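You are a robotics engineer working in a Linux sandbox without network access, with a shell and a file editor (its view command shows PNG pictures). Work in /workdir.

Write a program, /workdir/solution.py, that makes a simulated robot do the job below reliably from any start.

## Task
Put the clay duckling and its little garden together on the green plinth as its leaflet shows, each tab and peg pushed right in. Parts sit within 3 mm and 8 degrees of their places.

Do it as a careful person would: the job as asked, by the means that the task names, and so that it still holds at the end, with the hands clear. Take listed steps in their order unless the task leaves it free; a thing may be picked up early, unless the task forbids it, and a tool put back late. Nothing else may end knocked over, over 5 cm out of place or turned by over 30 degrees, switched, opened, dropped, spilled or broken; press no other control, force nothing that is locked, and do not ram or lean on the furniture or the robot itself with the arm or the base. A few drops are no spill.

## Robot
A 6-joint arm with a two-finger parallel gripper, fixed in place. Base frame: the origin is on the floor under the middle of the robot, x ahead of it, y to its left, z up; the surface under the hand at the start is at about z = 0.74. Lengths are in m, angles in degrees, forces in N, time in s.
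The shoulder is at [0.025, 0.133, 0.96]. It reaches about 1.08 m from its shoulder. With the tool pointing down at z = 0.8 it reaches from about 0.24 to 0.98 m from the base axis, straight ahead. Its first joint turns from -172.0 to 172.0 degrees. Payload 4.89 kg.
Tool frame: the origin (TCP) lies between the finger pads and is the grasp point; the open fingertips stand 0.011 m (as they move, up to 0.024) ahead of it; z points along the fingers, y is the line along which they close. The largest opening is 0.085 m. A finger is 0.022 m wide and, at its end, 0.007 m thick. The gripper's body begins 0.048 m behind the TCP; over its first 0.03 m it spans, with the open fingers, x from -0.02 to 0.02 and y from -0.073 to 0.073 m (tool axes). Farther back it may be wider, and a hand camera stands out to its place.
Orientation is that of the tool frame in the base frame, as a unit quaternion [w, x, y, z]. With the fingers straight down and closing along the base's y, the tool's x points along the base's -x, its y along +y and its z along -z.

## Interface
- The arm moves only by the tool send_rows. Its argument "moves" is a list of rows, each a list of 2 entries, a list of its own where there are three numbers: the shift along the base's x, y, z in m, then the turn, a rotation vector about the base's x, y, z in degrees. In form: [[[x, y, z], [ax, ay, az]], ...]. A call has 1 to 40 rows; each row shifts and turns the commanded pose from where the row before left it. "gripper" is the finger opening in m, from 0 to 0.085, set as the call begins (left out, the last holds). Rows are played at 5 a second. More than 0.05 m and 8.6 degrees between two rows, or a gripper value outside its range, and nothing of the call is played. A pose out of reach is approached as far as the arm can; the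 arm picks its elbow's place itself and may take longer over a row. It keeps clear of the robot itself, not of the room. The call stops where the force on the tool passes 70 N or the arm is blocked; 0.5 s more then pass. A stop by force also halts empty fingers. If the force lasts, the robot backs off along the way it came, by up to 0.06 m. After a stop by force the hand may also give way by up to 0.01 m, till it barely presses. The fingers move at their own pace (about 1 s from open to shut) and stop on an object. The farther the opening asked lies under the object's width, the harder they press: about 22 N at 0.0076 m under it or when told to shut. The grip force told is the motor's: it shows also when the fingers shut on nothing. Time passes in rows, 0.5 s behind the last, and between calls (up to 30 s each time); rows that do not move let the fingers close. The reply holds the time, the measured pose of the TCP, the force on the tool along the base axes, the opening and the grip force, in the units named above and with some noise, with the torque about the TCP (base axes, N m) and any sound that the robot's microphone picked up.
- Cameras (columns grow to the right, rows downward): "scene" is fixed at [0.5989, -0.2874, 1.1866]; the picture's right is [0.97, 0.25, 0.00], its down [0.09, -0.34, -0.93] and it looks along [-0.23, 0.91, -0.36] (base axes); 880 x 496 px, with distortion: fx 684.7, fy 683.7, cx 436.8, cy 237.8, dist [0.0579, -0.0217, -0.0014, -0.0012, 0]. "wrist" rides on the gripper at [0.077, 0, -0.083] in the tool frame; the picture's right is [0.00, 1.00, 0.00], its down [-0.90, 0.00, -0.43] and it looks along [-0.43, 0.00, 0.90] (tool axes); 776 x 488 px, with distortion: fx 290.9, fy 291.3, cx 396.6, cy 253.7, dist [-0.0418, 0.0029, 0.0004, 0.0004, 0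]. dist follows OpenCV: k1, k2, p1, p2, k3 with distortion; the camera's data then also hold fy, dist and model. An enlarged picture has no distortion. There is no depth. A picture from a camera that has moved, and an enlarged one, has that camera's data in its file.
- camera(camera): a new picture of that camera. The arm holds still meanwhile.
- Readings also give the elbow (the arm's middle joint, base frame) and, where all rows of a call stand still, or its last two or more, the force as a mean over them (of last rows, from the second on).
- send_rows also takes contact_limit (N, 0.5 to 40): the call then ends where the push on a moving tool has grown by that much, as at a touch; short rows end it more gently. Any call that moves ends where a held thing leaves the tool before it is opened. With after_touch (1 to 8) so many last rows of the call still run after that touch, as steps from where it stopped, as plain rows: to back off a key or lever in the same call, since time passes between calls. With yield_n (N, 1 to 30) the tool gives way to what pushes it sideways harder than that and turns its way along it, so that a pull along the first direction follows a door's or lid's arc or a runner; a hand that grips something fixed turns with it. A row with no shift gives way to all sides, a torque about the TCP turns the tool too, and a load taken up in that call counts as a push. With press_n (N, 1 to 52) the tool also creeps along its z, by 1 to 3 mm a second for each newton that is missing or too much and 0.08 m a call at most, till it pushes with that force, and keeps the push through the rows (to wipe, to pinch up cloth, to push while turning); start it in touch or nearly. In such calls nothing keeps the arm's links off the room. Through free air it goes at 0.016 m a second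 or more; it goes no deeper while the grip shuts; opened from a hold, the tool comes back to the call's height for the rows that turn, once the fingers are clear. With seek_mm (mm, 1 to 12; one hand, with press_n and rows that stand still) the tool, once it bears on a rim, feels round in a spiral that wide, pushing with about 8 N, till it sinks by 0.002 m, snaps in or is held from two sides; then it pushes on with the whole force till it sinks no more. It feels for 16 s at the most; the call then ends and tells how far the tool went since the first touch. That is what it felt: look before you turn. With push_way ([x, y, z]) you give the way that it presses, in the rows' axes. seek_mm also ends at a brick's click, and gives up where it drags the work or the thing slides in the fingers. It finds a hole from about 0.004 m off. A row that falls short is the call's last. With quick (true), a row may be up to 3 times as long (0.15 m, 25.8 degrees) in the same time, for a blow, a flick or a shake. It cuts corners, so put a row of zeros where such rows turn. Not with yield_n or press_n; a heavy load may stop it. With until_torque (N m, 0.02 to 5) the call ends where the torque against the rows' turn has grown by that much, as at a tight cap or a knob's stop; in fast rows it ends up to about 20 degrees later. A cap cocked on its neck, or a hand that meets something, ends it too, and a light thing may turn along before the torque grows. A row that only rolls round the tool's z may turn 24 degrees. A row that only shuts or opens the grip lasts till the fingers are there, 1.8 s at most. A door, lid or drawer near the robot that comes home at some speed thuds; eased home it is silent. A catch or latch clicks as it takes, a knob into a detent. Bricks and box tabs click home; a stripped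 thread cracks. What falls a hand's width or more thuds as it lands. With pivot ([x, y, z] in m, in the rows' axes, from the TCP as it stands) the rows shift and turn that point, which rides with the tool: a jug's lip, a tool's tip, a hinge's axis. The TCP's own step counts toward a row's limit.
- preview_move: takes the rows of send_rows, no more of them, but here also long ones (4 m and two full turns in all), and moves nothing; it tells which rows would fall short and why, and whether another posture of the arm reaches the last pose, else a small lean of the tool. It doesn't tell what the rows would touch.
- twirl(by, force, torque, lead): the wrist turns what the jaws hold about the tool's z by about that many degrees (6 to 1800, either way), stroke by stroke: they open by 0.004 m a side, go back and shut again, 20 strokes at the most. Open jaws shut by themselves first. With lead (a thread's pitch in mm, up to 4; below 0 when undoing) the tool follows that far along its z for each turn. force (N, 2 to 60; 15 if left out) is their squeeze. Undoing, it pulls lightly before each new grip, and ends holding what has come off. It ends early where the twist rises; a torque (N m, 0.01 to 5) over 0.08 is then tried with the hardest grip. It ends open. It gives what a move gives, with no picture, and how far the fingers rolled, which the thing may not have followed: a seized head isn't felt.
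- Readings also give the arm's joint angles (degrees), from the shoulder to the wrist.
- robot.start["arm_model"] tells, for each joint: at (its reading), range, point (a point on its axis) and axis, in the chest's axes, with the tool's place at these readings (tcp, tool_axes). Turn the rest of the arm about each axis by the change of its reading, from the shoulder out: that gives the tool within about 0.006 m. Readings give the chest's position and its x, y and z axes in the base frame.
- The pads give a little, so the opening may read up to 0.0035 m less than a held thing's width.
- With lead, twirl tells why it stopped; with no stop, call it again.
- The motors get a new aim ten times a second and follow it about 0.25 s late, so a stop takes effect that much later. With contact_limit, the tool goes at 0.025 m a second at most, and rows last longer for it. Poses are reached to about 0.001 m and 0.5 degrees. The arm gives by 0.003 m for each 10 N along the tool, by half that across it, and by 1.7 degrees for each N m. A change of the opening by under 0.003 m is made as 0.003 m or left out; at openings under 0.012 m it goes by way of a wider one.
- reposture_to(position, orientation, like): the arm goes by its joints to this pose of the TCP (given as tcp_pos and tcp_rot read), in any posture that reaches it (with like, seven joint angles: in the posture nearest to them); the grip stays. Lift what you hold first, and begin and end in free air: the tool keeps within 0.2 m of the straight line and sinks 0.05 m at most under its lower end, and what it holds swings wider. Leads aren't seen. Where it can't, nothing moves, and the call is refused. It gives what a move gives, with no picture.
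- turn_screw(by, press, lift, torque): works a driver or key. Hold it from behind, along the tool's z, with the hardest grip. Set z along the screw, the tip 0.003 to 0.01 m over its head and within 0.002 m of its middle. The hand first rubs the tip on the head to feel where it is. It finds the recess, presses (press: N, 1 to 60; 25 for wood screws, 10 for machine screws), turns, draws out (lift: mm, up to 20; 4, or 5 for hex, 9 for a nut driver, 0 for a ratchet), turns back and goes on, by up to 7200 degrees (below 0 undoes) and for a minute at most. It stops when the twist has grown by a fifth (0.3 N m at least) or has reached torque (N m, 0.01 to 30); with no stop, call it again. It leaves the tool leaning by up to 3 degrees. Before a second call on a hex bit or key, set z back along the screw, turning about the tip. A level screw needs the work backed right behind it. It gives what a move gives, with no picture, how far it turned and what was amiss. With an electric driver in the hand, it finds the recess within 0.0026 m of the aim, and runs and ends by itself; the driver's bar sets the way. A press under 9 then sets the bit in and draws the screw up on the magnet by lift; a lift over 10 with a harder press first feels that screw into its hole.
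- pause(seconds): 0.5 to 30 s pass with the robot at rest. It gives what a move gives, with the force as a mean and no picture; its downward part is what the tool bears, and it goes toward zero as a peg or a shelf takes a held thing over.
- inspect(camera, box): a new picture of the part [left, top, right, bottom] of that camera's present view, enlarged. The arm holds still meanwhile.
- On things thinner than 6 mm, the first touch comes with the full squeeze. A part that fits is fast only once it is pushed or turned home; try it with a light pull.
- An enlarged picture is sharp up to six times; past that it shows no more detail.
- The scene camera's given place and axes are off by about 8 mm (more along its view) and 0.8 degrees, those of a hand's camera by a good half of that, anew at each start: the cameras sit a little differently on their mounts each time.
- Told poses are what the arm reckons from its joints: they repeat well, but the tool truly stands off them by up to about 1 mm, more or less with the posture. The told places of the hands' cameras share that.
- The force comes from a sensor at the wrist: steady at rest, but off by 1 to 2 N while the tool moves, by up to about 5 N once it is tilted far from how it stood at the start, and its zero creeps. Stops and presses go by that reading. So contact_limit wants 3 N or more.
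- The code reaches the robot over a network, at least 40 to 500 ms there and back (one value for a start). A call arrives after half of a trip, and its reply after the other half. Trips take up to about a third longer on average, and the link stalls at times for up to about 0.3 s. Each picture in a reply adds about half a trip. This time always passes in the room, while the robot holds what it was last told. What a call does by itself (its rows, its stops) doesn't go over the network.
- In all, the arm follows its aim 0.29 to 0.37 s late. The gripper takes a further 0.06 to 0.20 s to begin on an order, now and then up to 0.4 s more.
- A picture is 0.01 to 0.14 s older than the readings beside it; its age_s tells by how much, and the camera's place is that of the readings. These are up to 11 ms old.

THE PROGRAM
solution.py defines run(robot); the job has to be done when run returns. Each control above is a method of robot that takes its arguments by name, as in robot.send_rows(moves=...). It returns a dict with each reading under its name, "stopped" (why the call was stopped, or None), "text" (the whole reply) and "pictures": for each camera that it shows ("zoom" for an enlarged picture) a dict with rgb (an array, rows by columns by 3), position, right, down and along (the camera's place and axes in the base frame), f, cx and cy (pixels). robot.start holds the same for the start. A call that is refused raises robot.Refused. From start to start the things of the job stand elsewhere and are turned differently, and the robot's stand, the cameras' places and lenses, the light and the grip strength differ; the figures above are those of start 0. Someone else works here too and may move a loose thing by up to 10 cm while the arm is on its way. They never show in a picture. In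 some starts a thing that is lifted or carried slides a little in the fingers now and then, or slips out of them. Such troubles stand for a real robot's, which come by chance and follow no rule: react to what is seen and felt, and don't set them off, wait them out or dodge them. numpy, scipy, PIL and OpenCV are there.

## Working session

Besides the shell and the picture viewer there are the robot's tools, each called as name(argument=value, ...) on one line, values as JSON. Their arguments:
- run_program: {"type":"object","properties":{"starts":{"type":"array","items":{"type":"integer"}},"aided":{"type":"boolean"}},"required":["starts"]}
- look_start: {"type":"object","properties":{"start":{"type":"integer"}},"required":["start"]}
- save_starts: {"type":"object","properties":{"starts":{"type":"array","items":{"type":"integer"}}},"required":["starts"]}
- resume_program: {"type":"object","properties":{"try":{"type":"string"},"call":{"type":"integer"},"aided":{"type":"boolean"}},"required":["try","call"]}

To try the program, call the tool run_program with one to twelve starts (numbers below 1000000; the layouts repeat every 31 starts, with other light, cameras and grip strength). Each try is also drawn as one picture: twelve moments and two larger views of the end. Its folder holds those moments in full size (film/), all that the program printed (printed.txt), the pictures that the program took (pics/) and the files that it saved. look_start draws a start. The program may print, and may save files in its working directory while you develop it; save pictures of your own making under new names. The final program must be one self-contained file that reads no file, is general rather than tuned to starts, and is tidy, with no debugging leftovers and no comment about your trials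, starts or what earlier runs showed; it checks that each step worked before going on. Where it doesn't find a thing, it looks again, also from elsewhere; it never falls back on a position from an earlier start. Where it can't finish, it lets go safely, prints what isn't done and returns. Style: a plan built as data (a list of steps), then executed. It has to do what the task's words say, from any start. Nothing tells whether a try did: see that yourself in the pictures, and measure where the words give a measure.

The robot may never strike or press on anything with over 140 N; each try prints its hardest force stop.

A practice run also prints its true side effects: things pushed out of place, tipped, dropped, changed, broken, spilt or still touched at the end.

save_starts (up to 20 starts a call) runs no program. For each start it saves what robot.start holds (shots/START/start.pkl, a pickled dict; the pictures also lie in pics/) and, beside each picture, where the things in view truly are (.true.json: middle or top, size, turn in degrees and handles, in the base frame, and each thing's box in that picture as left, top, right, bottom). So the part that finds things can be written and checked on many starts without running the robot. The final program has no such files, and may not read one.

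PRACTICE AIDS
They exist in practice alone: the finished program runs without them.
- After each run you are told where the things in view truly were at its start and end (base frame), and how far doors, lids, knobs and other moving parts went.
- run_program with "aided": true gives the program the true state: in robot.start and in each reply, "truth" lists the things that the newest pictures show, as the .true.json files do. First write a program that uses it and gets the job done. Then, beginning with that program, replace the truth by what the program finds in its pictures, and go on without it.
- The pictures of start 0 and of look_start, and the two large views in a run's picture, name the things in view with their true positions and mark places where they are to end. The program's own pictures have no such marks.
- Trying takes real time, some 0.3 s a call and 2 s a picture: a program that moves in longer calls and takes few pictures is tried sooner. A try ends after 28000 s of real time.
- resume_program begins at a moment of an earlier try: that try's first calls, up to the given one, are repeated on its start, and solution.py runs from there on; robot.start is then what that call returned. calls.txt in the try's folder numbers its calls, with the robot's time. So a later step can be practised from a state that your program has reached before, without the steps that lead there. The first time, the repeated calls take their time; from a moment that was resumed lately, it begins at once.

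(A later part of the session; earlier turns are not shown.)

```bash
cd /workdir && cat src/e_search.py src/f_kin.py src/g_room.py src/h_arm.py
```

```text
# ---------------------------------------------------------------- finding things

def locate(part, views, middle, span, cell):
    """The pose in which a flat part's top best covers its paint, within a span round a point on the table."""
    steps = np.arange(-span, span, cell)
    grid = np.stack(np.meshgrid(middle[0] + steps, middle[1] + steps, [TABLE]), -1)[:, :, 0]
    size = np.ptp(part.shape.corners[0], axis=0)
    votes, voters = 0, 0.2
    for view in views:
        pixels = view.project(grid + size[2] * Z)
        seen = view.shows(pixels) & ~view.screened(grid.reshape(-1, 3) + 0.025 * Z).reshape(grid.shape[:2])
        votes, voters = votes + seen * (painted(hue_of(view.colours(pixels)), part.paint) - 0.2), voters + seen
    votes = (votes / voters).astype(np.float32)
    reach = int(np.hypot(*size[:2]) / 2 / cell) + 4
    offsets = np.stack(np.meshgrid(*[np.arange(-reach, reach + 1) * cell] * 2, [0]), -1)[:, :, 0]
    best = []
    for yaw in range(0, 180, 3):
        outside = (abs(apply(turn(Z, -yaw), offsets)) - size / 2)[..., :2].max(-1)
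        stencil = np.where(outside < 0, 1, -2.0 * (outside < 3 * cell))
        match = cv2.filter2D(votes, -1, stencil, borderType=cv2.BORDER_CONSTANT)
        best.append((match.max() / (outside < 0).sum(), yaw, match.argmax()))
    score, yaw, k = max(best)
    thing = Thing(part, shift(grid.reshape(-1, 3)[k]) @ turn(Z, yaw))
    thing.score = score / 0.8
    return thing


def blots(view, paint):
    """The middles and areas (px) of the spots of that paint on the open ground of a view."""
    mask = (painted(view.hue, paint) & view.ground).astype(np.uint8)
    pixel = (view.eye[2] - TABLE) / view.f
    mask = cv2.morphologyEx(mask, cv2.MORPH_OPEN, np.ones((max(2, round(3 * MM / pixel)),) * 2))
    _, _, stats, middles = cv2.connectedComponentsWithStats(mask)
    return [(at, area) for at, area in zip(middles[1:], stats[1:, 4]) if area * pixel ** 2 > 45 * MM ** 2]


class Patch:
    """The square of a view round a point, at a fixed scale, as maps of the paints."""
    SCALE, HALF = 0.4 * MM, 125

    def __init__(self, view, point):
        self.view = view
        self.zoom = pixel_size(view, point) / self.SCALE
        self.origin = view.project(point) - self.HALF / self.zoom
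        grid = np.stack(np.meshgrid(*[np.arange(2 * self.HALF + 1.0)] * 2), -1) / self.zoom + self.origin
        rgb = view.colours(grid)
        column, row = np.clip(np.rint(grid), 0, view.size - 1).astype(int).transpose(2, 0, 1)
        self.seen = view.shows(grid) & view.ground[row, column]
        light = rgb.sum(-1) + 10
        around = cv2.morphologyEx(light, cv2.MORPH_CLOSE, np.ones((23, 23), np.uint8))
        self.dark = np.clip((0.78 - light / around) / 0.2, 0, 1)
        self.hue = hue_of(rgb)

    def map(self, paint):
        if paint == 'dark':
            return self.dark
        return np.where(self.seen, likeness(self.hue, PAINT_NAMES.index(paint)), 0.5).astype(np.float32)

    def place(self, points):
        return (self.view.project(points) - self.origin) * self.zoom

    def blot(self, paint):
        """The middle of the area of that paint that lies nearest to the middle of the patch."""
        mask = cv2.morphologyEx((painted(self.hue, paint) & self.seen).astype(np.uint8), cv2.MORPH_OPEN, np.ones((7, 7)))
        count, labels, stats, middles = cv2.connectedComponentsWithStats(mask)
        good = [k for k in range(1, count) if stats[k, 4] * self.SCALE ** 2 > 30 * MM ** 2]
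        if not good:
            return None
        rows, columns = np.nonzero(np.isin(labels, good))
        nearest = np.hypot(rows - self.HALF, columns - self.HALF).argmin()
        return middles[labels[rows[nearest], columns[nearest]]]


def meet(eyes, rays, near):
    """The point nearest to all the rays, drawn slightly toward a first guess."""
    across = [np.eye(3) - np.outer(ray, ray) for ray in rays]
    return np.linalg.solve(sum(across) + 0.002 * np.eye(3), sum(a @ e for a, e in zip(across, eyes)) + 0.002 * near)


@cache
def orientations(part, resting):
    """Rotations that cover the ways in which the part rests on a table, or else all ways in which it may lie."""
    if resting:
        poses = [turn(Z, a) @ align(up, Z) for up in part.rests for a in range(0, 360, 6)]
    elif part.round:
        poses = [align(Z, axis) for axis in ball_points(400)]
    else:
        poses = [turn(Z, a) @ align(up, Z) for up in ball_points(170) for a in range(0, 360, 18)
                 if len(part.turns) == 1 or up[1] > -0.1]
    return np.array(poses)[:, :3, :3]


def search(part, rotations, patches, near, tries):
    """Poses of the part round a point that explain the colours in the patches, the best first."""
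    points, normals, paints, areas = part.spots
    found = [(patch, patch.blot(part.paint)) for patch in patches]
    found = [(patch, blot) for patch, blot in found if blot is not None]
    if not found:
        return []
    centre = meet([p.view.eye for p, _ in found], [p.view.rays(b / p.zoom + p.origin) for p, b in found], near)
    main = paints == PAINT_NAMES.index(part.paint)
    core = points[main].mean(0)
    scores = np.zeros(len(rotations))
    for patch, blot in found:
        sight = unit(patch.view.eye - centre)
        weight = (np.maximum((sight @ rotations) @ normals.T, 0) * areas).astype(np.float32)
        flatten = (patch.place(centre + MM * np.eye(3)) - patch.place(centre)).T / MM
        pixels = (flatten @ rotations).astype(np.float32) @ (points - core).T.astype(np.float32)
        mass = weight * main
        pixels += (blot - np.einsum('nk,nik->ni', mass, pixels) / mass.sum(1)[:, None])[:, :, None]
        column, row = np.clip(pixels + 0.5, 0, 2 * Patch.HALF).astype(np.int16).swapaxes(0, 1)
        own = patch.map(part.paint)
        for k in np.unique(paints):
            paint = PAINT_NAMES[k]
            value = 2 * patch.map(paint) - 1
            if paint != 'dark' and paint != part.paint:
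                value = np.where(own > 0.5, 0, value * (0.4 if paint == 'wood' else 1))
            value = cv2.GaussianBlur(value.astype(np.float32), (0, 0), 2.5)
            mine = paints == k
            scores += (weight[:, mine] * (value[row[:, mine], column[:, mine]] + 0.6 * (paint == 'dark'))).sum(1)
    poses = []
    for k in np.argsort(-scores)[:300]:
        T = pose(rotations[k], centre - rotations[k] @ core)
        if all(part.turn_between(T, other) > 22 for other in poses):
            poses.append(T)
            if len(poses) == tries:
                break
    return poses


def lowest(thing):
    return apply(thing.pose, thing.part.shape.points)[:, 2].min()


def identify(paint, views, near, tries, guesses=()):
    """The part of that paint, and its pose, that best matches the views round a point."""
    patches = [Patch(view, near) for view in views]
    trials = [(Thing(part, T), leeway) for part in LOOSE_PARTS if part.paint == paint for leeway in (RESTING, FREE)
              for T in search(part, orientations(part, leeway is RESTING), patches, near, tries)]
    trials += [(Thing(old.part, old.pose), RESTING if old.part.at_rest(old.pose) else FREE) for old in guesses]
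    for reaches, keep in (((4, 3, 2), 5), ((2, 1.5, 1, 0.8, 0.7), 1)):
        for thing, leeway in trials:
            fit([thing], [leeway], views, reaches)
            sunk = np.clip((TABLE - lowest(thing)) / (12 * MM) - 0.2, 0, 1)
            thing.evidence += abs(thing.evidence) * (0.2 * (leeway is RESTING and thing.part.at_rest(thing.pose)) - sunk)
        trials = sorted(trials, key=lambda trial: -trial[0].evidence)[:keep]
    return trials[0][0] if trials else None


# ---------------------------------------------------------------- the arm's reach

SHOULDER = np.array([0.06, 0, 0.96])
UPPER_ARM, FOREARM, SIDE_STEP, WRIST_STEP, HAND = 0.425, 0.392, 0.134, 0.1, 0.242
JOINT_RANGE = np.array([[-167, 167], [-92, 109], [10, 158], [-62, 268], [18, 162], [-171, 171]])
LENS = pose(np.array([[0, -0.9025, -0.4308], [1, 0, 0], [0, -0.4308, 0.9025]]), [0.077, 0, -0.083])


def joints_for(T):
    """The six joint angles (degrees) for tool poses, elbow up; not a number where out of reach."""
    R = T[..., :3, :3]
    w = T[..., :3, 3] - HAND * R[..., 2] - SHOULDER
    radius = np.maximum(np.hypot(w[..., 0], w[..., 1]), 0.2)
    pan = np.arctan2(w[..., 1], w[..., 0]) - np.arcsin(SIDE_STEP / radius)
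    out = np.stack([np.cos(pan), np.sin(pan), 0 * pan], -1)
    pitch = np.arctan2(-(R[..., 2] * out).sum(-1), -R[..., 2, 2])
    swing = np.arccos(np.clip((R[..., 2] * np.cross(Z, out)).sum(-1), -1, 1))
    step = out * np.cos(pitch)[..., None] - Z * np.sin(pitch)[..., None]
    roll = np.arctan2((R[..., 1] * step).sum(-1), -(R[..., 0] * step).sum(-1))
    w = w - WRIST_STEP * step
    far, high = (w * out).sum(-1), w[..., 2]
    bend = (far ** 2 + high ** 2 - UPPER_ARM ** 2 - FOREARM ** 2) / (2 * UPPER_ARM * FOREARM)
    elbow = np.arccos(np.where(abs(bend) < 1, bend, np.nan))
    lift = np.arctan2(far, high) - np.arctan2(FOREARM * np.sin(elbow), UPPER_ARM + FOREARM * bend)
    return np.degrees(np.stack([pan, lift, elbow, lift + elbow - pitch, swing, roll], -1))


def spare_range(q):
    """The least distance of any joint from the end of its range (degrees); negative if past it."""
    return np.nan_to_num(np.minimum(q - JOINT_RANGE[:, 0], JOINT_RANGE[:, 1] - q).min(-1), nan=-99)


def posture(q):
    """For rows of joint angles: the tool's poses, and the arm as chains of points from the elbow out."""
    _, lift, elbow, wrist, swing, roll = np.radians(q).T[:, :, None]
    out = heading(q[:, 0])
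    side, pitch = np.cross(Z, out), lift + elbow - wrist
    step = out * np.cos(pitch) - Z * np.sin(pitch)
    z = side * np.cos(swing) - np.sin(swing) * (out * np.sin(pitch) + Z * np.cos(pitch))
    x = -step * np.cos(roll) - np.cross(z, step) * np.sin(roll)
    chain = np.cumsum(np.stack([SHOULDER + UPPER_ARM * (out * np.sin(lift) + Z * np.cos(lift)),
                                FOREARM * (out * np.sin(lift + elbow) + Z * np.cos(lift + elbow)),
                                SIDE_STEP * side, WRIST_STEP * step], 1), axis=1)
    return frames(np.cross(z, x), z, chain[:, -1] + HAND * z), chain


def fingertip(opening):
    """How far the fingertips stand ahead of the tool's origin."""
    return np.sqrt(0.0575 ** 2 - (opening / 2 - 0.0057) ** 2) - 0.033


def hand_boxes(opening, tip):
    """The hand's half on the +y side as boxes (low and high corners) in the tool frame, for each opening."""
    fixed = np.array([[[-11, 0, -38], [11, 7.5, 0]], [[-8.5, 0, -40], [8.5, 14, -4]], [[-16, 0, -62], [16, 26, -37]],
                      [[-21, -3, -70], [21, 36, -50]], [[-22, 0, -95], [22, 52, -62]], [[-22, 0, -70], [22, 22, -46]],
                      [[-61, 0, -128], [-32, 21, -78]], [[-22, 0, -105], [22, 67, -72]]]) * MM
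    sideways, ahead = np.array([[1, 1, 1, 1, 0.55, 0, 0, 0.2], [1, 1, 1, 1, 0, 0, 0, 0]])[:, :, None, None]
    boxes = fixed + np.multiply.outer(opening / 2, sideways * Y) + np.multiply.outer(tip, ahead * Z)
    boxes[..., 4:, 0, 1] = 0
    return boxes


def corners(boxes):
    """The corners of the boxes and of their mirror images on the -y side."""
    ends = np.array(list(itertools.product((0, 1), repeat=3)))
    points = boxes[..., ends, [0, 1, 2]]
    return np.concatenate([points, points * [1, -1, 1]], axis=-3)


# (x, y, z, radius) in the tool frame: the camera and its bracket, then the wrist
HAND_BALLS = np.array([[83, 0, -96, 27], [52, 0, -112, 15], [0, 0, -118, 47], [0, 0, -145, 48], [0, 0, -180, 54],
                       [0, 0, -212, 58]]) * MM
# (weights of the chain's four points, radius)
ARM_BALLS = np.array([[1, 0, 0, 0, 0.09], [0.7, 0.3, 0, 0, 0.07], [0.45, 0.55, 0, 0, 0.065], [0.22, 0.78, 0, 0, 0.06],
                      [0, 1.1, -0.1, 0, 0.075], [0, 0.5, 0.5, 0, 0.06], [0, 0, 1, 0, 0.078], [0, 0, 0.5, 0.5, 0.06],
                      [0, 0, 0, 1, 0.078]])


# ---------------------------------------------------------------- what stands in the way

def box_gap(points, low, high):
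    """How far points lie outside a box (negative inside)."""
    x, y, z = (np.maximum(low[..., k] - points[..., k], points[..., k] - high[..., k]) for k in range(3))
    outside = np.sqrt(np.maximum(x, 0) ** 2 + np.maximum(y, 0) ** 2 + np.maximum(z, 0) ** 2)
    return outside + np.minimum(np.maximum(np.maximum(x, y), z), 0)


def moved(balls, T):
    centres = apply(T, balls[:, :3])
    return np.concatenate([centres, np.broadcast_to(balls[:, 3:], (*centres.shape[:-1], 1))], -1)


def rim(T, low, high, spacing):
    """Balls of no size along the upper and the upright edges of a box."""
    top = np.array([[low[0], low[1], high[2]], [high[0], low[1], high[2]], high, [low[0], high[1], high[2]]])
    lines = list(zip(top, np.roll(top, 1, 0))) + [(p, [p[0], p[1], low[2]]) for p in top]
    points = np.vstack([np.linspace(a, b, int(np.linalg.norm(b - a) / spacing) + 1, endpoint=False) for a, b in lines])
    return np.c_[apply(T, points), np.zeros(len(points))]


class Obstacles:
    """Boxes (pose, low corner, high corner) and balls above a level, and how far the robot keeps from them."""
    FAR = 25 * MM

    def __init__(self, level, boxes, balls):
        self.level, self.balls = level, np.vstack(balls)
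        self.boxes = [(inv(T), low, high) for T, low, high in boxes]

    def near(self, points, reach):
        """The balls that may lie within reach of any of the points."""
        low, high = points.reshape(-1, 3).min(0), points.reshape(-1, 3).max(0)
        return self.balls[box_gap(self.balls[:, :3], low, high) < reach + self.balls[:, 3] + self.FAR]

    def from_boxes(self, points, radii=0):
        gap = np.minimum((points[..., 2] - radii).min(1) - self.level, self.FAR)
        for back, low, high in self.boxes:
            gap = np.minimum(gap, (box_gap(apply(back, points), low, high) - radii).min(1))
        return gap

    def from_balls(self, balls):
        """The least gap for each row of balls."""
        gap = self.from_boxes(balls[..., :3], balls[..., 3])
        for ball in balls.swapaxes(0, 1):
            others = self.near(ball[:, :3], ball[:, 3].max())
            if len(others):
                gap = np.minimum(gap, (cdist(ball[:, :3], others[:, :3]) - others[:, 3]).min(1) - ball[:, 3])
        return gap

    def gap(self, T, opening, slack=0.0, sweep=0.0, held=None):
        """The least gap round the robot at each tool pose; negative where it collides or doesn't reach.

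        The fingers stand wider by the slack, the hand is swept back along its z, and held balls ride with it.
        """
        opening = np.broadcast_to(opening, len(T))
        boxes = hand_boxes(opening + slack, fingertip(opening))
        boxes[..., 0, 2] -= sweep
        q = joints_for(T)
        points = apply(T, corners(boxes).reshape(len(T), 16 * boxes.shape[1], 3))
        gap = np.where(spare_range(q) > 0, points[..., 2].min(1) - self.level, -1)
        free = np.flatnonzero(gap > 0)
        for rows in (free[k:k + 400] for k in range(0, len(free), 400)):
            arm = ARM_BALLS[:, :4] @ posture(q[rows])[1]
            balls = [moved(HAND_BALLS, T[rows]), np.dstack([arm, np.tile(ARM_BALLS[:, 4], (len(rows), 1))])]
            balls += [] if held is None else [moved(held, T[rows])]
            least = np.minimum(self.from_boxes(points[rows]), self.from_balls(np.hstack(balls)))
            for k in range(boxes.shape[1]):
                others = self.near(points[rows].reshape(len(rows), 2, -1, 8, 3)[:, :, k], 0)
                if len(others):
                    local = apply(inv(T[rows]), others[:, :3]).astype(np.float32)
                    local[..., 1] = abs(local[..., 1])
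                    low, high = boxes[rows, k, :, None].astype(np.float32).swapaxes(0, 1)
                    least = np.minimum(least, (box_gap(local, low, high) - others[:, 3]).min(1))
            gap[rows] = least
        return gap


# ---------------------------------------------------------------- moving the arm

class Setback(Exception):
    """Something didn't go as planned; the step is begun anew."""


def straight(A, B, stride):
    """The poses along a straight line from A to B, without A."""
    turning = rotvec(B[:3, :3] @ A[:3, :3].T)
    count = int(max(np.linalg.norm((B - A)[:3, 3]) / stride, np.degrees(np.linalg.norm(turning)) / 7.5) + 0.999)
    return [pose(Rotation.from_rotvec(turning * t).as_matrix() @ A[:3, :3], (A + t * (B - A))[:3, 3])
            for t in np.linspace(0, 1, max(count, 1) + 1)[1:]]


def swung(A, B):
    """The poses from A to B, without A, with all joints turning evenly."""
    ends = joints_for(np.array([A, B]))
    fine = posture(np.linspace(*ends, 60))[0]
    turning = Rotation.from_matrix(fine[1:, :3, :3] @ fine[:-1, :3, :3].swapaxes(1, 2)).magnitude()
    effort = np.maximum(np.linalg.norm(np.diff(fine[:, :3, 3], axis=0), axis=1) / 0.04, np.degrees(turning) / 7.8)
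    shares = np.interp(np.linspace(0, effort.sum(), int(effort.sum()) + 2), np.r_[0, np.cumsum(effort)],
                       np.linspace(0, 1, 60))
    return list(posture(ends[0] + np.outer(shares, ends[1] - ends[0]))[0][1:-1]) + [B]


def route(A, B, obstacles, hub, opening, held=None):
    """A path from A to B that keeps clear of the obstacles: up and toward the hub, across, and down."""
    def via(T, height, pull):
        at = T[:3, 3] + pull * (hub - T[:3, 3]) * [1, 1, 0]
        return pose(T[:3, :3], [at[0], at[1], max(at[2], obstacles.level + height)])

    ends = obstacles.gap(np.array([A, B]), opening, held=held)
    best, choice = -6 * MM, None
    options = sorted(itertools.product((0.11, 0.15, 0.19, 0.24, 0.31), (0, 0.15, 0.4, 0.9), (0, 0.15, 0.4, 0.9)),
                     key=lambda o: o[0] + 0.2 * (o[1] + o[2]))
    for height, pull_out, pull_in in options:
        first, second = via(A, height, pull_out), via(B, height, pull_in)
        if spare_range(joints_for(np.array([first, second]))).min() <= 0:
            continue
        path = straight(A, first, 0.025) + swung(first, second) + [second] + straight(second, B, 0.025)
        poses = np.array([A] + path)
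        poses = np.array([T for a, b in zip(poses, poses[1:]) for T in straight(a, b, 0.014)])
        from_ends = cdist(poses[:, :3, 3], [A[:3, 3], B[:3, 3]])
        needed = np.minimum(14 * MM, (ends + 0.1 * from_ends).min(1) - 1.5 * MM)
        gaps = obstacles.gap(poses, opening, held=held)
        low = (poses[:, 2, 3] < obstacles.level + 0.085) & (from_ends.min(1) > 0.09)
        spare = (gaps - needed).min() - 4 * MM * low.any()
        if spare >= 0:
            return path
        if spare > best and gaps.min() > min(ends.min() - MM, 2 * MM):
            best, choice = spare, path
    return choice


class Arm:
    """Plays paths on the robot.  The aim is the pose last commanded, the pose the one last read."""

    def __init__(self, robot):
        self.robot = robot
        self.read(robot.start)
        self.aim = self.pose

    def read(self, reply):
        self.pose = pose(Rotation.from_quat(np.roll(reply['tcp_rot'], -1)).as_matrix(), reply['tcp_pos'])
        self.force = np.array(reply.get('mean force', reply['force']))
        self.opening, self.stopped = reply['opening'], reply['stopped']

    def play(self, path, touching=False, **options):
        """Follows the poses and comes to rest; tells whether nothing stopped it."""
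        path = [self.aim] + list(path) + [path[-1]] * 2
        rows = [[(b - a)[:3, 3].tolist(), np.degrees(rotvec(b[:3, :3] @ a[:3, :3].T)).tolist()]
                for a, b in zip(path, path[1:])]
        for k in range(0, len(rows), 40):
            self.read(self.robot.send_rows(moves=rows[k:k + 40], **options))
            if self.stopped:
                self.aim = self.pose
                return False
        error = self.pose @ inv(path[-1])
        self.aim = path[-1]
        if not touching:
            self.aim = pose(Rotation.from_rotvec(0.3 * rotvec(error)).as_matrix() @ self.aim[:3, :3],
                            (0.7 * self.aim + 0.3 * self.pose)[:3, 3])
        return True

    def line(self, T, stride=0.02, **options):
        return self.play(straight(self.aim, T, stride), **options)

    def grip(self, opening):
        self.read(self.robot.send_rows(moves=[[[0, 0, 0], [0, 0, 0]]], gripper=float(np.clip(opening, 0, 0.085))))
```

```bash
cd /workdir && cat src/i_shop.py src/j_grasp.py; cat dev/harness.py dev/build.py dev/scenes.py dev/tools.py dev/mock.py; cat /tmp/p.py
```

```text
# ---------------------------------------------------------------- the workplace as the robot knows it

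def gaze(target, directions, distance, rights):
    """Tool poses whose camera sees the target from those directions, a little above the fingers."""
    own = frames(Y, LENS[:3, :3] @ [0, -0.18, 1], LENS[:3, 3])
    return frames(rights, -directions, target + directions * distance) @ inv(own)


class Workplace:
    """Keeps track of where everything is, moves the arm through it and looks at it."""
    SURVEY = [(0.26, -0.17), (0.26, 0.09), (0.02, 0.09), (-0.21, 0.11), (-0.21, -0.16), (0.02, -0.17)]

    def __init__(self, robot):
        self.robot, self.arm = robot, Arm(robot)
        self.mounts, self.gains = {'wrist': np.eye(4), 'scene': np.eye(4)}, {'wrist': 1.0, 'scene': 1.0}
        self.scene_pose = View(robot.start['pictures']['scene']).told
        self.mat = self.leaflet = self.plinth = self.held = None
        self.blocks, self.built, self.loose = [], [], []

    # ------------------------------------------------------------ moving

    def obstacles(self, but=()):
        boxes = [(self.mat.pose, *corners) for corners in FURNITURE]
        balls = [rim(*box, 0.015) for box in [(T, [low[0], low[1], 0], high * [0.6, 1, 1]) for T, low, high in boxes[2:4]]]
        if self.plinth is None:
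            boxes += [(self.mat.pose, np.array([-1, -0.35, -1]), np.array([1, 1, 0.13])),
                      (self.mat.pose, np.array([-0.25, 0.2, -1]), np.array([1, 1, 0.28]))]
            return Obstacles(TABLE, boxes, balls)
        sheet = (self.leaflet.pose, np.array([-0.212, -0.003, -0.01]), np.array([0.212, 0.12, 0.303]))
        slabs = [(t.pose, t.part.shape.corners[0].min(0), t.part.shape.corners[0].max(0))
                 for t in [self.plinth, *self.blocks]]
        post = np.array([[x, 10, z, 4.6] for x in (-2.2, 2.2) for z in range(24, POST_TOP - 1, 5)]) * MM
        balls += [rim(sheet[0] @ turn(X, 90), [-0.212, -0.01, -0.1], [0.212, 0.303, 0.003], 0.012)]
        balls += [rim(*slab, 0.006) for slab in slabs] + [moved(post, self.plinth.pose)]
        balls += [moved(t.part.beads + [0, 0, 0, 0 if t.near else MM], t.pose)
                  for t in self.built + self.loose if t not in but]
        return Obstacles(TABLE, boxes + [sheet] + slabs, balls)

    def held_beads(self):
        return None if self.held is None else moved(self.held.part.beads, self.held.pose)

    def go(self, T, opening=None):
        """Takes the tool to a pose by a free path, with the fingers set on the way."""
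        widest = max(self.arm.opening, opening or 0)
        hub = apply(self.mat.pose, np.array([0.08, -0.28, 0]))
        path = route(self.arm.aim, T, self.obstacles(), hub, widest, self.held_beads())
        if path is None:
            raise Setback('no free path')
        if not self.arm.play(path, **({} if opening is None else {'gripper': opening})):
            raise Setback(f'the arm was stopped: {self.arm.stopped}')

    # ------------------------------------------------------------ looking

    def hand(self):
        opening = self.arm.opening
        pieces = [*corners(hand_boxes(opening - 1.5 * MM, fingertip(opening) + MM)) / MM,
                  prism((80, 80, -330), (80, 80, -95))]
        return Thing(Part('hand', 'dark', [('dark', piece) for piece in pieces]), self.arm.pose)

    def picture(self, camera, point=None, half=None):
        """A new view; given a point, enlarged to show half a picture's height (m) round it."""
        start = self.robot.start['pictures'][camera]
        size = np.array(start['rgb'].shape[1::-1])
        low, high = np.zeros(2), size
        if point is not None:
            told = self.arm.pose @ LENS if camera == 'wrist' else self.scene_pose
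            local = apply(inv(told @ self.mounts[camera]), point)
            extent = np.clip(half / local[2] * start['f'] * size / size[1], size / 14, size / 2)
            middle = np.clip(local[:2] / local[2] * start['f'] + [start['cx'], start['cy']], extent, size - extent)
            low, high = middle - extent, middle + extent
        box = np.clip([low, high], 0, size).round(1).ravel().tolist()
        picture = self.robot.inspect(camera=camera, box=box)['pictures']['zoom']
        view = View(picture, self.mounts[camera], self.gains[camera], (0.3 if camera == 'wrist' else 0.8) * MM)
        view.hand = self.hand()
        self.screen([view])
        return view

    def screen(self, views):
        """Tells the views what may hide things, and which of their pixels show open ground."""
        fixed = [t for t in [self.leaflet, self.plinth, *self.blocks] if t is not None]
        for view in views:
            view.screens = [view.hand, *fixed, *self.built, *self.loose]
            if self.leaflet is not None:
                pixels = np.stack(np.meshgrid(*[np.arange(1.5, n, 4) for n in view.size]), -1)
                floor = view.on_level(pixels, TABLE).reshape(-1, 3)
                free = box_gap(apply(inv(self.mat.pose), floor), *WORK_AREA) < 0
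                for thing in [view.hand, self.leaflet, *self.built, *self.loose]:
                    free[free] = ~thing.hides(view.eye, floor[free])
                free = cv2.erode(free.reshape(pixels.shape[:2]).astype(np.uint8), np.ones((3, 3)))
                view.ground = cv2.resize(free, tuple(view.size), interpolation=cv2.INTER_NEAREST) > 0

    def view_from_near(self, target, distance, half=None, tilt=20, others=(), but=None, turned=False):
        """Goes where the hand's camera sees the target well and unlike the other views, and takes a picture."""
        tilts, azimuths, rolls = np.reshape(np.meshgrid([1, 12, 24, 36, 48], range(0, 360, 24), range(0, 360, 24)), (3, -1))
        directions = heading(azimuths) * np.sin(np.radians(tilts))[:, None] + np.outer(np.cos(np.radians(tilts)), Z)
        T = gaze(target, directions, distance, heading(rolls))
        q = joints_for(T)
        gap = self.obstacles().gap(T, 0.085, held=self.held_beads())
        cost = abs(tilts - tilt) / 40 + np.nan_to_num(abs(q - joints_for(self.arm.aim)).max(1)) / 200
        cost += np.where((gap > 12 * MM) & (spare_range(q) > 4), 0, 100) + np.maximum(1 - spare_range(q) / 15, 0)
        for view in others:
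            cost += 2.5 * np.maximum(1 - np.degrees(np.arccos(directions @ unit(view.eye - target) * 0.999)) / 48, 0)
            cost += turned * np.maximum(T[:, :3, 1] @ view.pose[:3, 0], 0) * 3
        if self.plinth is not None:
            ring = target + 12 * MM * np.vstack([heading(np.arange(0, 360, 60)), 0 * Z])
            for direction in np.unique(directions, axis=0):
                eye = target + distance * direction
                behind = ring - np.outer((ring[:, 2] - TABLE) / direction[2], direction) + 8 * MM * (ring - target) / 0.012
                bad = self.leaflet.hides(eye, behind) | (box_gap(apply(inv(self.mat.pose), behind), *WORK_AREA) > 0)
                hidden = np.any([t.hides(eye, ring) for t in [self.leaflet, self.plinth, *self.blocks, *self.built,
                                                             *self.loose] if t is not but], axis=0)
                cost[(directions == direction).all(1)] += 2 * hidden.mean() + 1.5 * bad.mean()
        if cost.min() >= 100:
            raise Setback('no place to look from')
        self.go(T[cost.argmin()], None if self.held else 0.085)
        return self.picture('wrist', None if half is None else target, half)

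    def find_mat(self):
        """Finds the mat from where the arm stands, then again from above it."""
        def seen_in(views, cell):
            mat = locate(MAT, views, np.zeros(3), 1.3, cell)
            if mat.score > 0.12:
                self.mat = Thing(MAT, mat.pose @ turn(Z, 180 * (mat.pose[:3, 1] @ mat.pose[:3, 3] < 0)))
            return mat.score > 0.12

        for _ in range(4):
            if seen_in([self.picture('scene'), self.picture('wrist')], 8 * MM):
                above = [self.view_from_near(apply(self.mat.pose, np.array([0.05, -0.05, 0])), 0.44, tilt=0)]
                self.balance('wrist', above)
                if seen_in(above, 6 * MM):
                    return fit([self.mat], [UPRIGHT], above, (20, 12, 8, 5, 3))
            else:
                at = self.arm.aim[:3, 3]
                self.arm.line(shift(0.04 * Z - 0.15 * at * [1, 1, 0]) @ turn(Z, 20, at) @ self.arm.aim)
        raise Setback('the mat is not to be seen')

    def balance(self, camera, views):
        """Sets a camera's colours by the bare wood in front of the mat."""
        wood = apply(self.mat.pose, np.array([[x, y, 0] for x in np.arange(-0.28, 0.5, 0.02) for y in (-0.2, -0.26, -0.32)]))
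        samples = np.vstack([view.colours(view.project(wood)[None])[0][view.shows(view.project(wood))] for view in views])
        samples = samples[likeness(hue_of(samples), PAINT_NAMES.index('wood')) > 0.3]
        if len(samples) > 20:
            gain = np.float32([147, 111, 73]) / np.median(samples / samples.sum(1)[:, None], 0) / np.median(samples.sum(1))
            self.gains[camera] *= gain
            for view in views:
                view.rgb *= gain

    def find_fixtures(self, views):
        """Finds the mat, the leaflet, the blocks and the plinth, which takes along what is built on it."""
        fit([self.mat], [UPRIGHT], views, (30, 20, 10, 5, 3, 2))
        guesses = [Thing(LEAFLET, self.mat.pose @ shift([x, 0.165, 0]) @ LEAN) for x in np.arange(-0.02, 0.24, 0.03)]
        for guess in guesses:
            fit([guess], [(30, 2, 2)], views[:4], (20, 14, 9, 5, 3))
        self.leaflet = max(guesses, key=lambda guess: guess.score)
        self.screen(views)
        blocks = [locate(block, views, self.mat.middle - 0.1 * self.mat.pose[:3, 0], 0.36, 4 * MM) for block in BLOCKS]
        self.blocks = blocks
        plinth = locate(PLINTH, views, self.mat.middle, 0.4, 4 * MM)
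        guesses = [Thing(PLINTH, plinth.pose @ turn(Z, a)) for a in (0, 180)]
        for guess in blocks + guesses:
            fit([guess], [UPRIGHT], views, (8, 5, 3, 2, 1.5))
        plinth = max(guesses, key=lambda guess: guess.score)
        if plinth.score < 0.3:
            raise Setback('the plinth is not to be seen')
        for thing in self.built:
            thing.pose = plinth.pose @ inv(self.plinth.pose) @ thing.pose
        self.plinth = plinth
        self.screen(views)

    def calibrate(self, views):
        """Corrects the mounts of both cameras against the plinth and the other fixtures."""
        near = []
        for _ in range(4):
            near.append(self.view_from_near(self.plinth.middle - 0.03 * Z, 0.3, 0.1, 30, near, self.plinth, True))
        fixtures = [self.plinth, self.mat, *self.blocks]
        fit(fixtures, [(10, 0.1, 2)] * len(fixtures), views + near, (10, 7, 5, 3, 2, 1.5, 1, 0.8), mount=(6, 0.6, 0.6))
        self.mounts['wrist'] = near[0].mount
        scene = [self.picture('scene')]
        self.balance('scene', scene)
        fit([self.mat], [STILL], scene, (45, 35, 25, 18, 12, 8), mount=(10, 0.8, 0.8))
        self.mounts['scene'] = scene[0].mount
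        scene.append(self.picture('scene', self.plinth.middle, 0.1))
        fit(fixtures, [STILL] * len(fixtures), scene, (10, 7, 5, 3, 2, 1.5, 1), mount=(8, 0.5, 0.5))
        self.mounts['scene'] = scene[0].mount

    def survey(self, shifted=0.0):
        """Looks over the whole table from above and notes everything on it anew."""
        first = self.plinth is None
        if first:
            self.find_mat()
        self.loose = []
        views = [self.view_from_near(apply(self.mat.pose, np.array([x + shifted, y - shifted, 0])), 0.36, tilt=0)
                 for x, y in self.SURVEY]
        if first:
            self.balance('wrist', views)
        self.find_fixtures(views)
        if first:
            self.take_stock(views, self.mat.middle, 1.0, 2)
            self.calibrate(views)
            self.loose = []
        self.take_stock(views, self.mat.middle, 1.0, 4)

    def take_stock(self, views, centre, radius, tries):
        """Finds the loose parts within a radius of a point; those that the views can't show stay as noted."""
        def showing(point):
            usable = [v for v in views if v.shows(v.project(point), 12) and not v.screened(point[None])[0]]
            return sorted(usable, key=lambda v: np.linalg.norm((v.eye - point)[:2]))[:3]

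        def add(paint, point, guesses=()):
            seen = showing(point)
            thing = identify(paint, seen, point, tries, guesses) if seen else None
            if thing is not None and thing.score > 0.33 and not any(
                    other.part.shape.depth(apply(inv(other.pose), thing.middle[None]))[0] < 0
                    for other in self.loose + self.built):
                thing.near = len(seen) > 1 and max(pixel_size(v, point) for v in seen) < 0.5 * MM
                self.loose.append(thing)
                self.screen(views)

        former = [t for t in self.loose if np.linalg.norm((t.middle - centre)[:2]) < radius]
        self.loose = [t for t in self.loose if t not in former]
        self.screen(views)
        for thing in sorted(former, key=lambda t: -t.part.shape.radius):
            if len(showing(thing.middle)) < 2:
                self.loose.append(thing)
                self.screen(views)
            else:
                add(thing.part.paint, thing.middle, [thing])
        for paint in dict.fromkeys(part.paint for part in sorted(LOOSE_PARTS, key=lambda p: -p.shape.radius)):
            tried = []
            while True:
                spots = [(area * pixel_size(view, point) ** 2 * view.rays(at)[2] ** 2, point) for view in views
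                         for at, area in blots(view, paint) for point in [view.on_level(at, TABLE + 14 * MM)]
                         if np.linalg.norm((point - centre)[:2]) < radius
                         and all(np.linalg.norm(point - other) > 8 * MM for other in tried)]
                if not spots:
                    break
                tried.append(max(spots, key=lambda spot: spot[0])[1])
                add(paint, tried[-1])


# ---------------------------------------------------------------- choosing a grip

# The tool's pose in the part's frame, the width gripped, how much wider the fingers come, the part's goal.
Grasp = namedtuple('Grasp', 'pose width slack goal cost')
PAD, STANDOFF, HOVER = 11 * MM, 35 * MM, 7 * MM
LETTING_GO = 4.5 * MM


def short_of(value, enough, scale):
    return (np.maximum(enough - value, 0) / scale) ** 2


def pinches(thing):
    """Tool poses in the part's frame that pinch it across level lines or its own axes; their widths and costs."""
    points = thing.part.grip
    axes = np.vstack([heading(np.arange(0, 360, 7.5)) @ thing.pose[:3, :3], X, -X, Y, -Y])
    reach = axes @ points.T
    weights = [np.exp((side - side.max(1)[:, None]) / (0.3 * MM)) for side in (-reach, reach)]
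    contacts = np.stack([w @ points / w.sum(1)[:, None] for w in weights], 1)
    skew = np.degrees(np.arccos(np.clip((unit(contacts[:, 1] - contacts[:, 0]) * axes).sum(1), -1, 1)))
    down = -thing.pose[2, :3]
    usable = np.flatnonzero((skew < 20) & (abs(axes @ down) < 0.8))
    k, lean, across, deep = map(np.ravel, np.meshgrid(usable, np.radians(np.arange(-75, 76, 7.5)),
                                                      np.array([-8, -5, 0, 5, 8]) * MM, np.array([2.6, 4, 7, 12]) * MM))
    y, width, middle = axes[k], np.ptp(reach, axis=1)[k], contacts[k].mean(1)
    level = unit(np.cross(y, down))
    z = np.cos(lean)[:, None] * np.cross(level, y) + np.sin(lean)[:, None] * level
    G = frames(y, z, middle - z * (fingertip(width) - deep)[:, None] - np.cross(y, z) * across[:, None])
    touch = (contacts[k] - G[:, None, :3, 3]) @ G[:, :3, :3]
    margin = np.minimum(fingertip(width)[:, None] - touch[..., 2], PAD - abs(touch[..., 0])).min(1)
    cost = short_of(margin, 6.5 * MM, 2.8 * MM) + (skew[k] / 12) ** 2 + 10 * abs(across)
    return G[margin > 1.2 * MM], width[margin > 1.2 * MM], cost[margin > 1.2 * MM]


def awkwardness(T):
    """The cost of tool poses for their lean and for joints near their ends."""
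    spare = spare_range(joints_for(T))
    return np.where(spare > 3, 1.2 * (1 + T[:, 2, 2]) + short_of(spare, 15, 8), np.inf)


def tightness(gap):
    return np.where(gap > 0.4 * MM, short_of(gap, 3.5 * MM, 2 * MM), np.inf)


def picks(thing, obstacles):
    """The pinches that can take the thing from where it lies: poses, widths, slacks and costs."""
    G, width, cost = pinches(thing)
    T = thing.pose @ G
    cost = cost + np.maximum(awkwardness(T), awkwardness(T @ shift(-STANDOFF * Z)))
    tight = np.full((2, len(T)), np.inf)
    slacks = np.array([4.5, 9]) * MM
    own = Obstacles(0, [], [moved(np.pad(thing.part.spots[0][:150], ((0, 0), (0, 1))), thing.pose)])
    rows = np.flatnonzero(cost < np.inf)
    for k, slack in enumerate(slacks):
        tight[k, rows] = tightness(obstacles.gap(T[rows], width[rows], slack, STANDOFF)) + 0.7 * (k == 0)
        rows = rows[tight[k, rows] < np.inf]
    cost = cost + tight.min(0)
    rows = np.flatnonzero(cost < np.inf)
    rows = rows[own.gap(T[rows], width[rows], 0, STANDOFF) > -0.8 * MM]
    return G[rows], width[rows], slacks[tight.argmin(0)[rows]], cost[rows]


def best_grasp(picked, goals, surcharges, depth, obstacles):
    """The cheapest of the picks for putting the part at one of the goals, coming from so far out along its z."""
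    G, width, slack, cost = picked
    if not len(G):
        return None
    bounds = np.array([cost + extra + awkwardness(goal @ G) for goal, extra in zip(goals, surcharges)])
    order, best = np.argsort(bounds, axis=None)[:min((bounds < np.inf).sum(), 40000)], None
    for start in range(0, len(order), 400):
        j, k = np.unravel_index(order[start:start + 400], bounds.shape)
        if best is not None and best.cost <= bounds[j[0], k[0]] + 0.1:
            break
        total = bounds[j, k] + tightness(obstacles.gap(goals[j] @ G[k], width[k], LETTING_GO, STANDOFF))
        free = total < np.inf
        before = (goals[j] @ shift((depth + HOVER) * Z) @ G[k])[free]
        total[free] += tightness(obstacles.gap(before, width[k][free]) - 1.5 * MM) + 0.2 * awkwardness(before)
        if total.min() < (np.inf if best is None else best.cost):
            j, k = j[total.argmin()], k[total.argmin()]
            best = Grasp(G[k], width[k], slack[k], goals[j], total.min())
    return best


# ================================================================ development harness (not part of the final program)
import pickle as _pk, builtins as _b, traceback as _tb, time as _time
_log = open('log.txt', 'w', buffering=1)
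def say(*a): _b.print(*a, file=_log)
np.set_printoptions(precision=2, suppress=True, linewidth=200)
class Rec:
    def __init__(s, robot):
        s.r, s.f, s.n, s.t, s.truth = robot, open('rec.pkl', 'wb'), 0, 0, robot.start.get('truth')
        s.start, s.Refused = robot.start, robot.Refused
        s.put('start', {}, dict(robot.start))
    def put(s, *x): _pk.dump(x, s.f); s.f.flush()
    def __getattr__(s, name):
        def call(**k):
            r = getattr(s.r, name)(**k); s.n += 1; s.t = r.get('t', s.t); s.truth = r.get('truth', s.truth); s.put(name, k, dict(r)); return r
        return call
def state(w):
    d = lambda t: None if t is None else (t.part.name, t.pose, t.score)
    return dict(mat=d(w.mat), leaflet=d(w.leaflet), plinth=d(w.plinth), held=d(w.held), blocks=[d(t) for t in w.blocks], built=[d(t) for t in w.built],
                loose=[d(t) for t in w.loose], mounts=dict(w.mounts), gains=copy.deepcopy(w.gains), tool=w.arm.pose, opening=w.arm.opening)
import sys,glob,os
# build.py [extra files...] : concatenates src/*.py (up to the given prefix with -u X) and extras into solution.py
a=sys.argv[1:]; upto='~'
if a and a[0]=='-u': upto=a[1]+'~'; a=a[2:]
fs=[f for f in sorted(glob.glob('/workdir/src/*.py')) if os.path.basename(f)<upto]+a
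open('/workdir/solution.py','w').write(''.join(open(f).read() for f in fs))
# offline scenes from the true places
from near import *
g=loadall('k'); globals().update(g)
def scene(s):
    fn=f'/workdir/dev/scene{s}.pkl'; w=Workplace(mock.Mock(s)); TH=truth(s); by=lambda n:[t for t in TH if n in t['name']]
    put=lambda part,t:Thing(part,shift([*t['centre'][:2],TABLE])@turn(Z,t['yaw']))
    if not os.path.exists(fn):
        V=[View(undist(w.robot.start['pictures'][c])) for c in('scene','wrist')]
        for v in V: v.hand=w.hand(); v.screens=[v.hand]
        mat=locate(MAT,V,np.zeros(3),1.3,8*MM); mat=Thing(MAT,mat.pose@turn(Z,180*(mat.pose[:3,1]@mat.pose[:3,3]<0)))
        if by('drilled'): t=by('drilled')[0]; mat.pose=put(MAT,t).pose@turn(Z,180*(heading(t['yaw'])@mat.pose[:3,0]<0))@shift([.16,-.075,0])
        w.mat=mat; pl=put(PLINTH,by('plinth')[0])
        for v in V: fit([mat,pl],[STILL if by('drilled') else UPRIGHT,STILL],[v],(30,20,14,10,7,5,3),mount=(10,.8,.8))
        gs=[Thing(LEAFLET,mat.pose@shift([x,.165,0])@LEAN) for x in np.arange(-.02,.24,.03)]
        for x in gs: fit([x],[(30,1,1)],V[:1],(20,14,9,5,3))
        L=max(gs,key=lambda x:x.score); l=(inv(mat.pose)@L.pose)[:3,3]
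        pickle.dump((mat.pose,mat.pose@shift([l[0],np.clip(l[1],.142,.165),0])@LEAN),open(fn,'wb'))
    M,L=pickle.load(open(fn,'rb')); w.mat,w.leaflet,w.plinth=Thing(MAT,M),Thing(LEAFLET,L),put(PLINTH,by('plinth')[0])
    w.blocks=[put(b,by(n)[0]) if by(n) else Thing(b,M@shift([-.16,y,0])) for b,n,y in zip(BLOCKS,('slotted','drilled'),(-.055,.075))]
    for t in TH:
        for part in LOOSE_PARTS:
            if max(t['size'])<.06 and 'carousel' not in t['name'] and (t['name'].split()[-1]==part.name or t['name'].startswith(part.name+' o')):
                up=min(part.rests,key=lambda u:abs(angle(u,Z)-t['tilt']))
                if abs(angle(up,Z)-t['tilt'])>4: up=np.array([0,np.sin(np.radians(t['tilt'])),np.cos(np.radians(t['tilt']))])
                R=align(up,Z); R=turn(Z,t['yaw']-bearing(R[:3,0]))@R
                x=Thing(part,shift(t['centre'])@R@shift(-part.shape.middle)); x.pose=shift((TABLE-lowest(x))*Z)@x.pose; x.near=True; x.tilt=t['tilt']; w.loose.append(x)
    return w
import sys,os,pickle,glob
def load(*names):
    g={}
    for n in names: exec(compile(open('/workdir/src/'+n+'.py').read(),n,'exec'),g)
    return g
def draw(g,view,items,crop=None,scale=1,raw=False):
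    import cv2,numpy as np
    im=np.clip(view.rgb[:,:,::-1],0,255).astype(np.uint8).copy()
    if scale!=1: im=cv2.resize(im,None,fx=scale,fy=scale,interpolation=cv2.INTER_LINEAR)
    for th in items:
        l=g['contour'](th,view,int(60+3000*th.part.shape.radius))
        off,sure,_=g['seek_edges'](view,l,3)
        for p,s in zip(l.pixels,sure):
            cv2.circle(im,tuple(np.round(((p+.5)*scale-.5)*16).astype(int).tolist()),16,(0,255,0) if s>0.2 else (255,0,255),-1,cv2.LINE_AA,4)
    return im
def montage(ims,fn,cols=4,size=None):
    import cv2,numpy as np
    if size is None: size=ims[0].shape[1::-1]
    ims=[cv2.resize(i,size,interpolation=cv2.INTER_AREA) for i in ims]
    while len(ims)%cols: ims.append(np.zeros_like(ims[0]))
    cv2.imwrite(fn,np.vstack([np.hstack(ims[i:i+cols]) for i in range(0,len(ims),cols)]))
def undist(p):
    import cv2,numpy as np
    if 'dist' not in p: return p
    K=np.array([[p['f'],0,p['cx']],[0,p['fy'],p['cy']],[0,0,1.]]); K2=K.copy(); K2[1,1]=p['f']
    q={k:v for k,v in p.items() if k!='dist'}; q['rgb']=cv2.undistort(p['rgb'],K,np.array(p['dist']),None,K2); return q

def loadall(upto='~'):
    return load(*[os.path.basename(f)[:-3] for f in sorted(glob.glob('/workdir/src/*.py')) if os.path.basename(f)<upto+'~'])
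def truth(s):
    import json
    th={}
    for cam in('scene','wrist'):
        for t in json.load(open(f'/workdir/shots/{s}/pics/000_{cam}.true.json'))['things']: th[t['name'],tuple(t['centre'])]=t
    return list(th.values())
def records(d):
    with open(d if d.endswith('pkl') else f'/workdir/runs/{d}/rec.pkl','rb') as f:
        while True:
            try: yield pickle.load(f)
            except EOFError: return
def restore(g,w,st):
    P={p.name:p for p in g['LOOSE_PARTS']+g['BLOCKS']+[g['PLINTH'],g['MAT'],g['LEAFLET']]}
    def mk(d):
        if d is None: return None
        t=g['Thing'](P[d[0]],d[1]); t.score=d[2]; return t
    for k in('mat','leaflet','plinth','held'): setattr(w,k,mk(st[k]))
    for k in('blocks','built','loose'): setattr(w,k,[mk(d) for d in st[k]])
    w.mounts,w.gains,w.arm.pose,w.arm.opening=st['mounts'],st['gains'],st['tool'],st['opening']; w.arm.aim=w.arm.pose
# kinematic stand-in: pictures are those of the start
import pickle,numpy as np
from scipy.spatial.transform import Rotation as R
class Mock:
    class Refused(Exception): pass
    def __init__(s,n):
        s.start=pickle.load(open(f'/workdir/shots/{n}/start.pkl','rb')); s.l=dict(s.start); s.p=np.array(s.l['tcp_pos']); s.R=R.from_quat(np.roll(s.l['tcp_rot'],-1)); s.rows=0; s.calls=0
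    def inspect(s,camera,box): return {'pictures':{'zoom':s.start['pictures'][camera]}}
    def send_rows(s,moves,gripper=None,**k):
        assert len(moves)<=40; s.calls+=1; s.rows+=len(moves)
        for d,r in moves:
            assert np.linalg.norm(d)<=.05 and np.linalg.norm(r)<=8.6,(d,r)
            s.p=s.p+d; s.R=R.from_rotvec(r,degrees=True)*s.R
        s.l.update(tcp_pos=s.p.tolist(),tcp_rot=np.roll(s.R.as_quat(),1).tolist())
        if gripper is not None: s.l['opening']=gripper
        return dict(s.l)
import sys; sys.path.insert(0,'/workdir/dev')
from scenes import *
for s in map(int,sys.argv[1:]):
    w=scene(s); out=[]; t0=time.time()
    for st in PLAN:
        host=w.plinth if st.host is PLINTH else next(t for t in w.built if t.part is st.host)
        goals=host.pose@st.seat@st.part.turns; c=[t for t in w.loose if t.part is st.part]
        if c:
            x=c[0]; ob=w.obstacles([x]); pk=picks(x,ob); G=best_grasp(pk,goals,[0]*len(goals),st.depth,ob); w.loose.remove(x)
            out.append(f"{st.part.name} "+(f"NONE({len(pk[0])},t{x.tilt})" if G is None else f"{G.cost:.1f}({angle((x.pose@G.pose)[:3,2],-Z):.0f}>{angle((G.goal@G.pose)[:3,2],-Z):.0f})"))
        b=Thing(st.part,goals[0]); b.near=True; w.built.append(b)
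    print(s,' '.join(out),round(time.time()-t0),flush=True)
```

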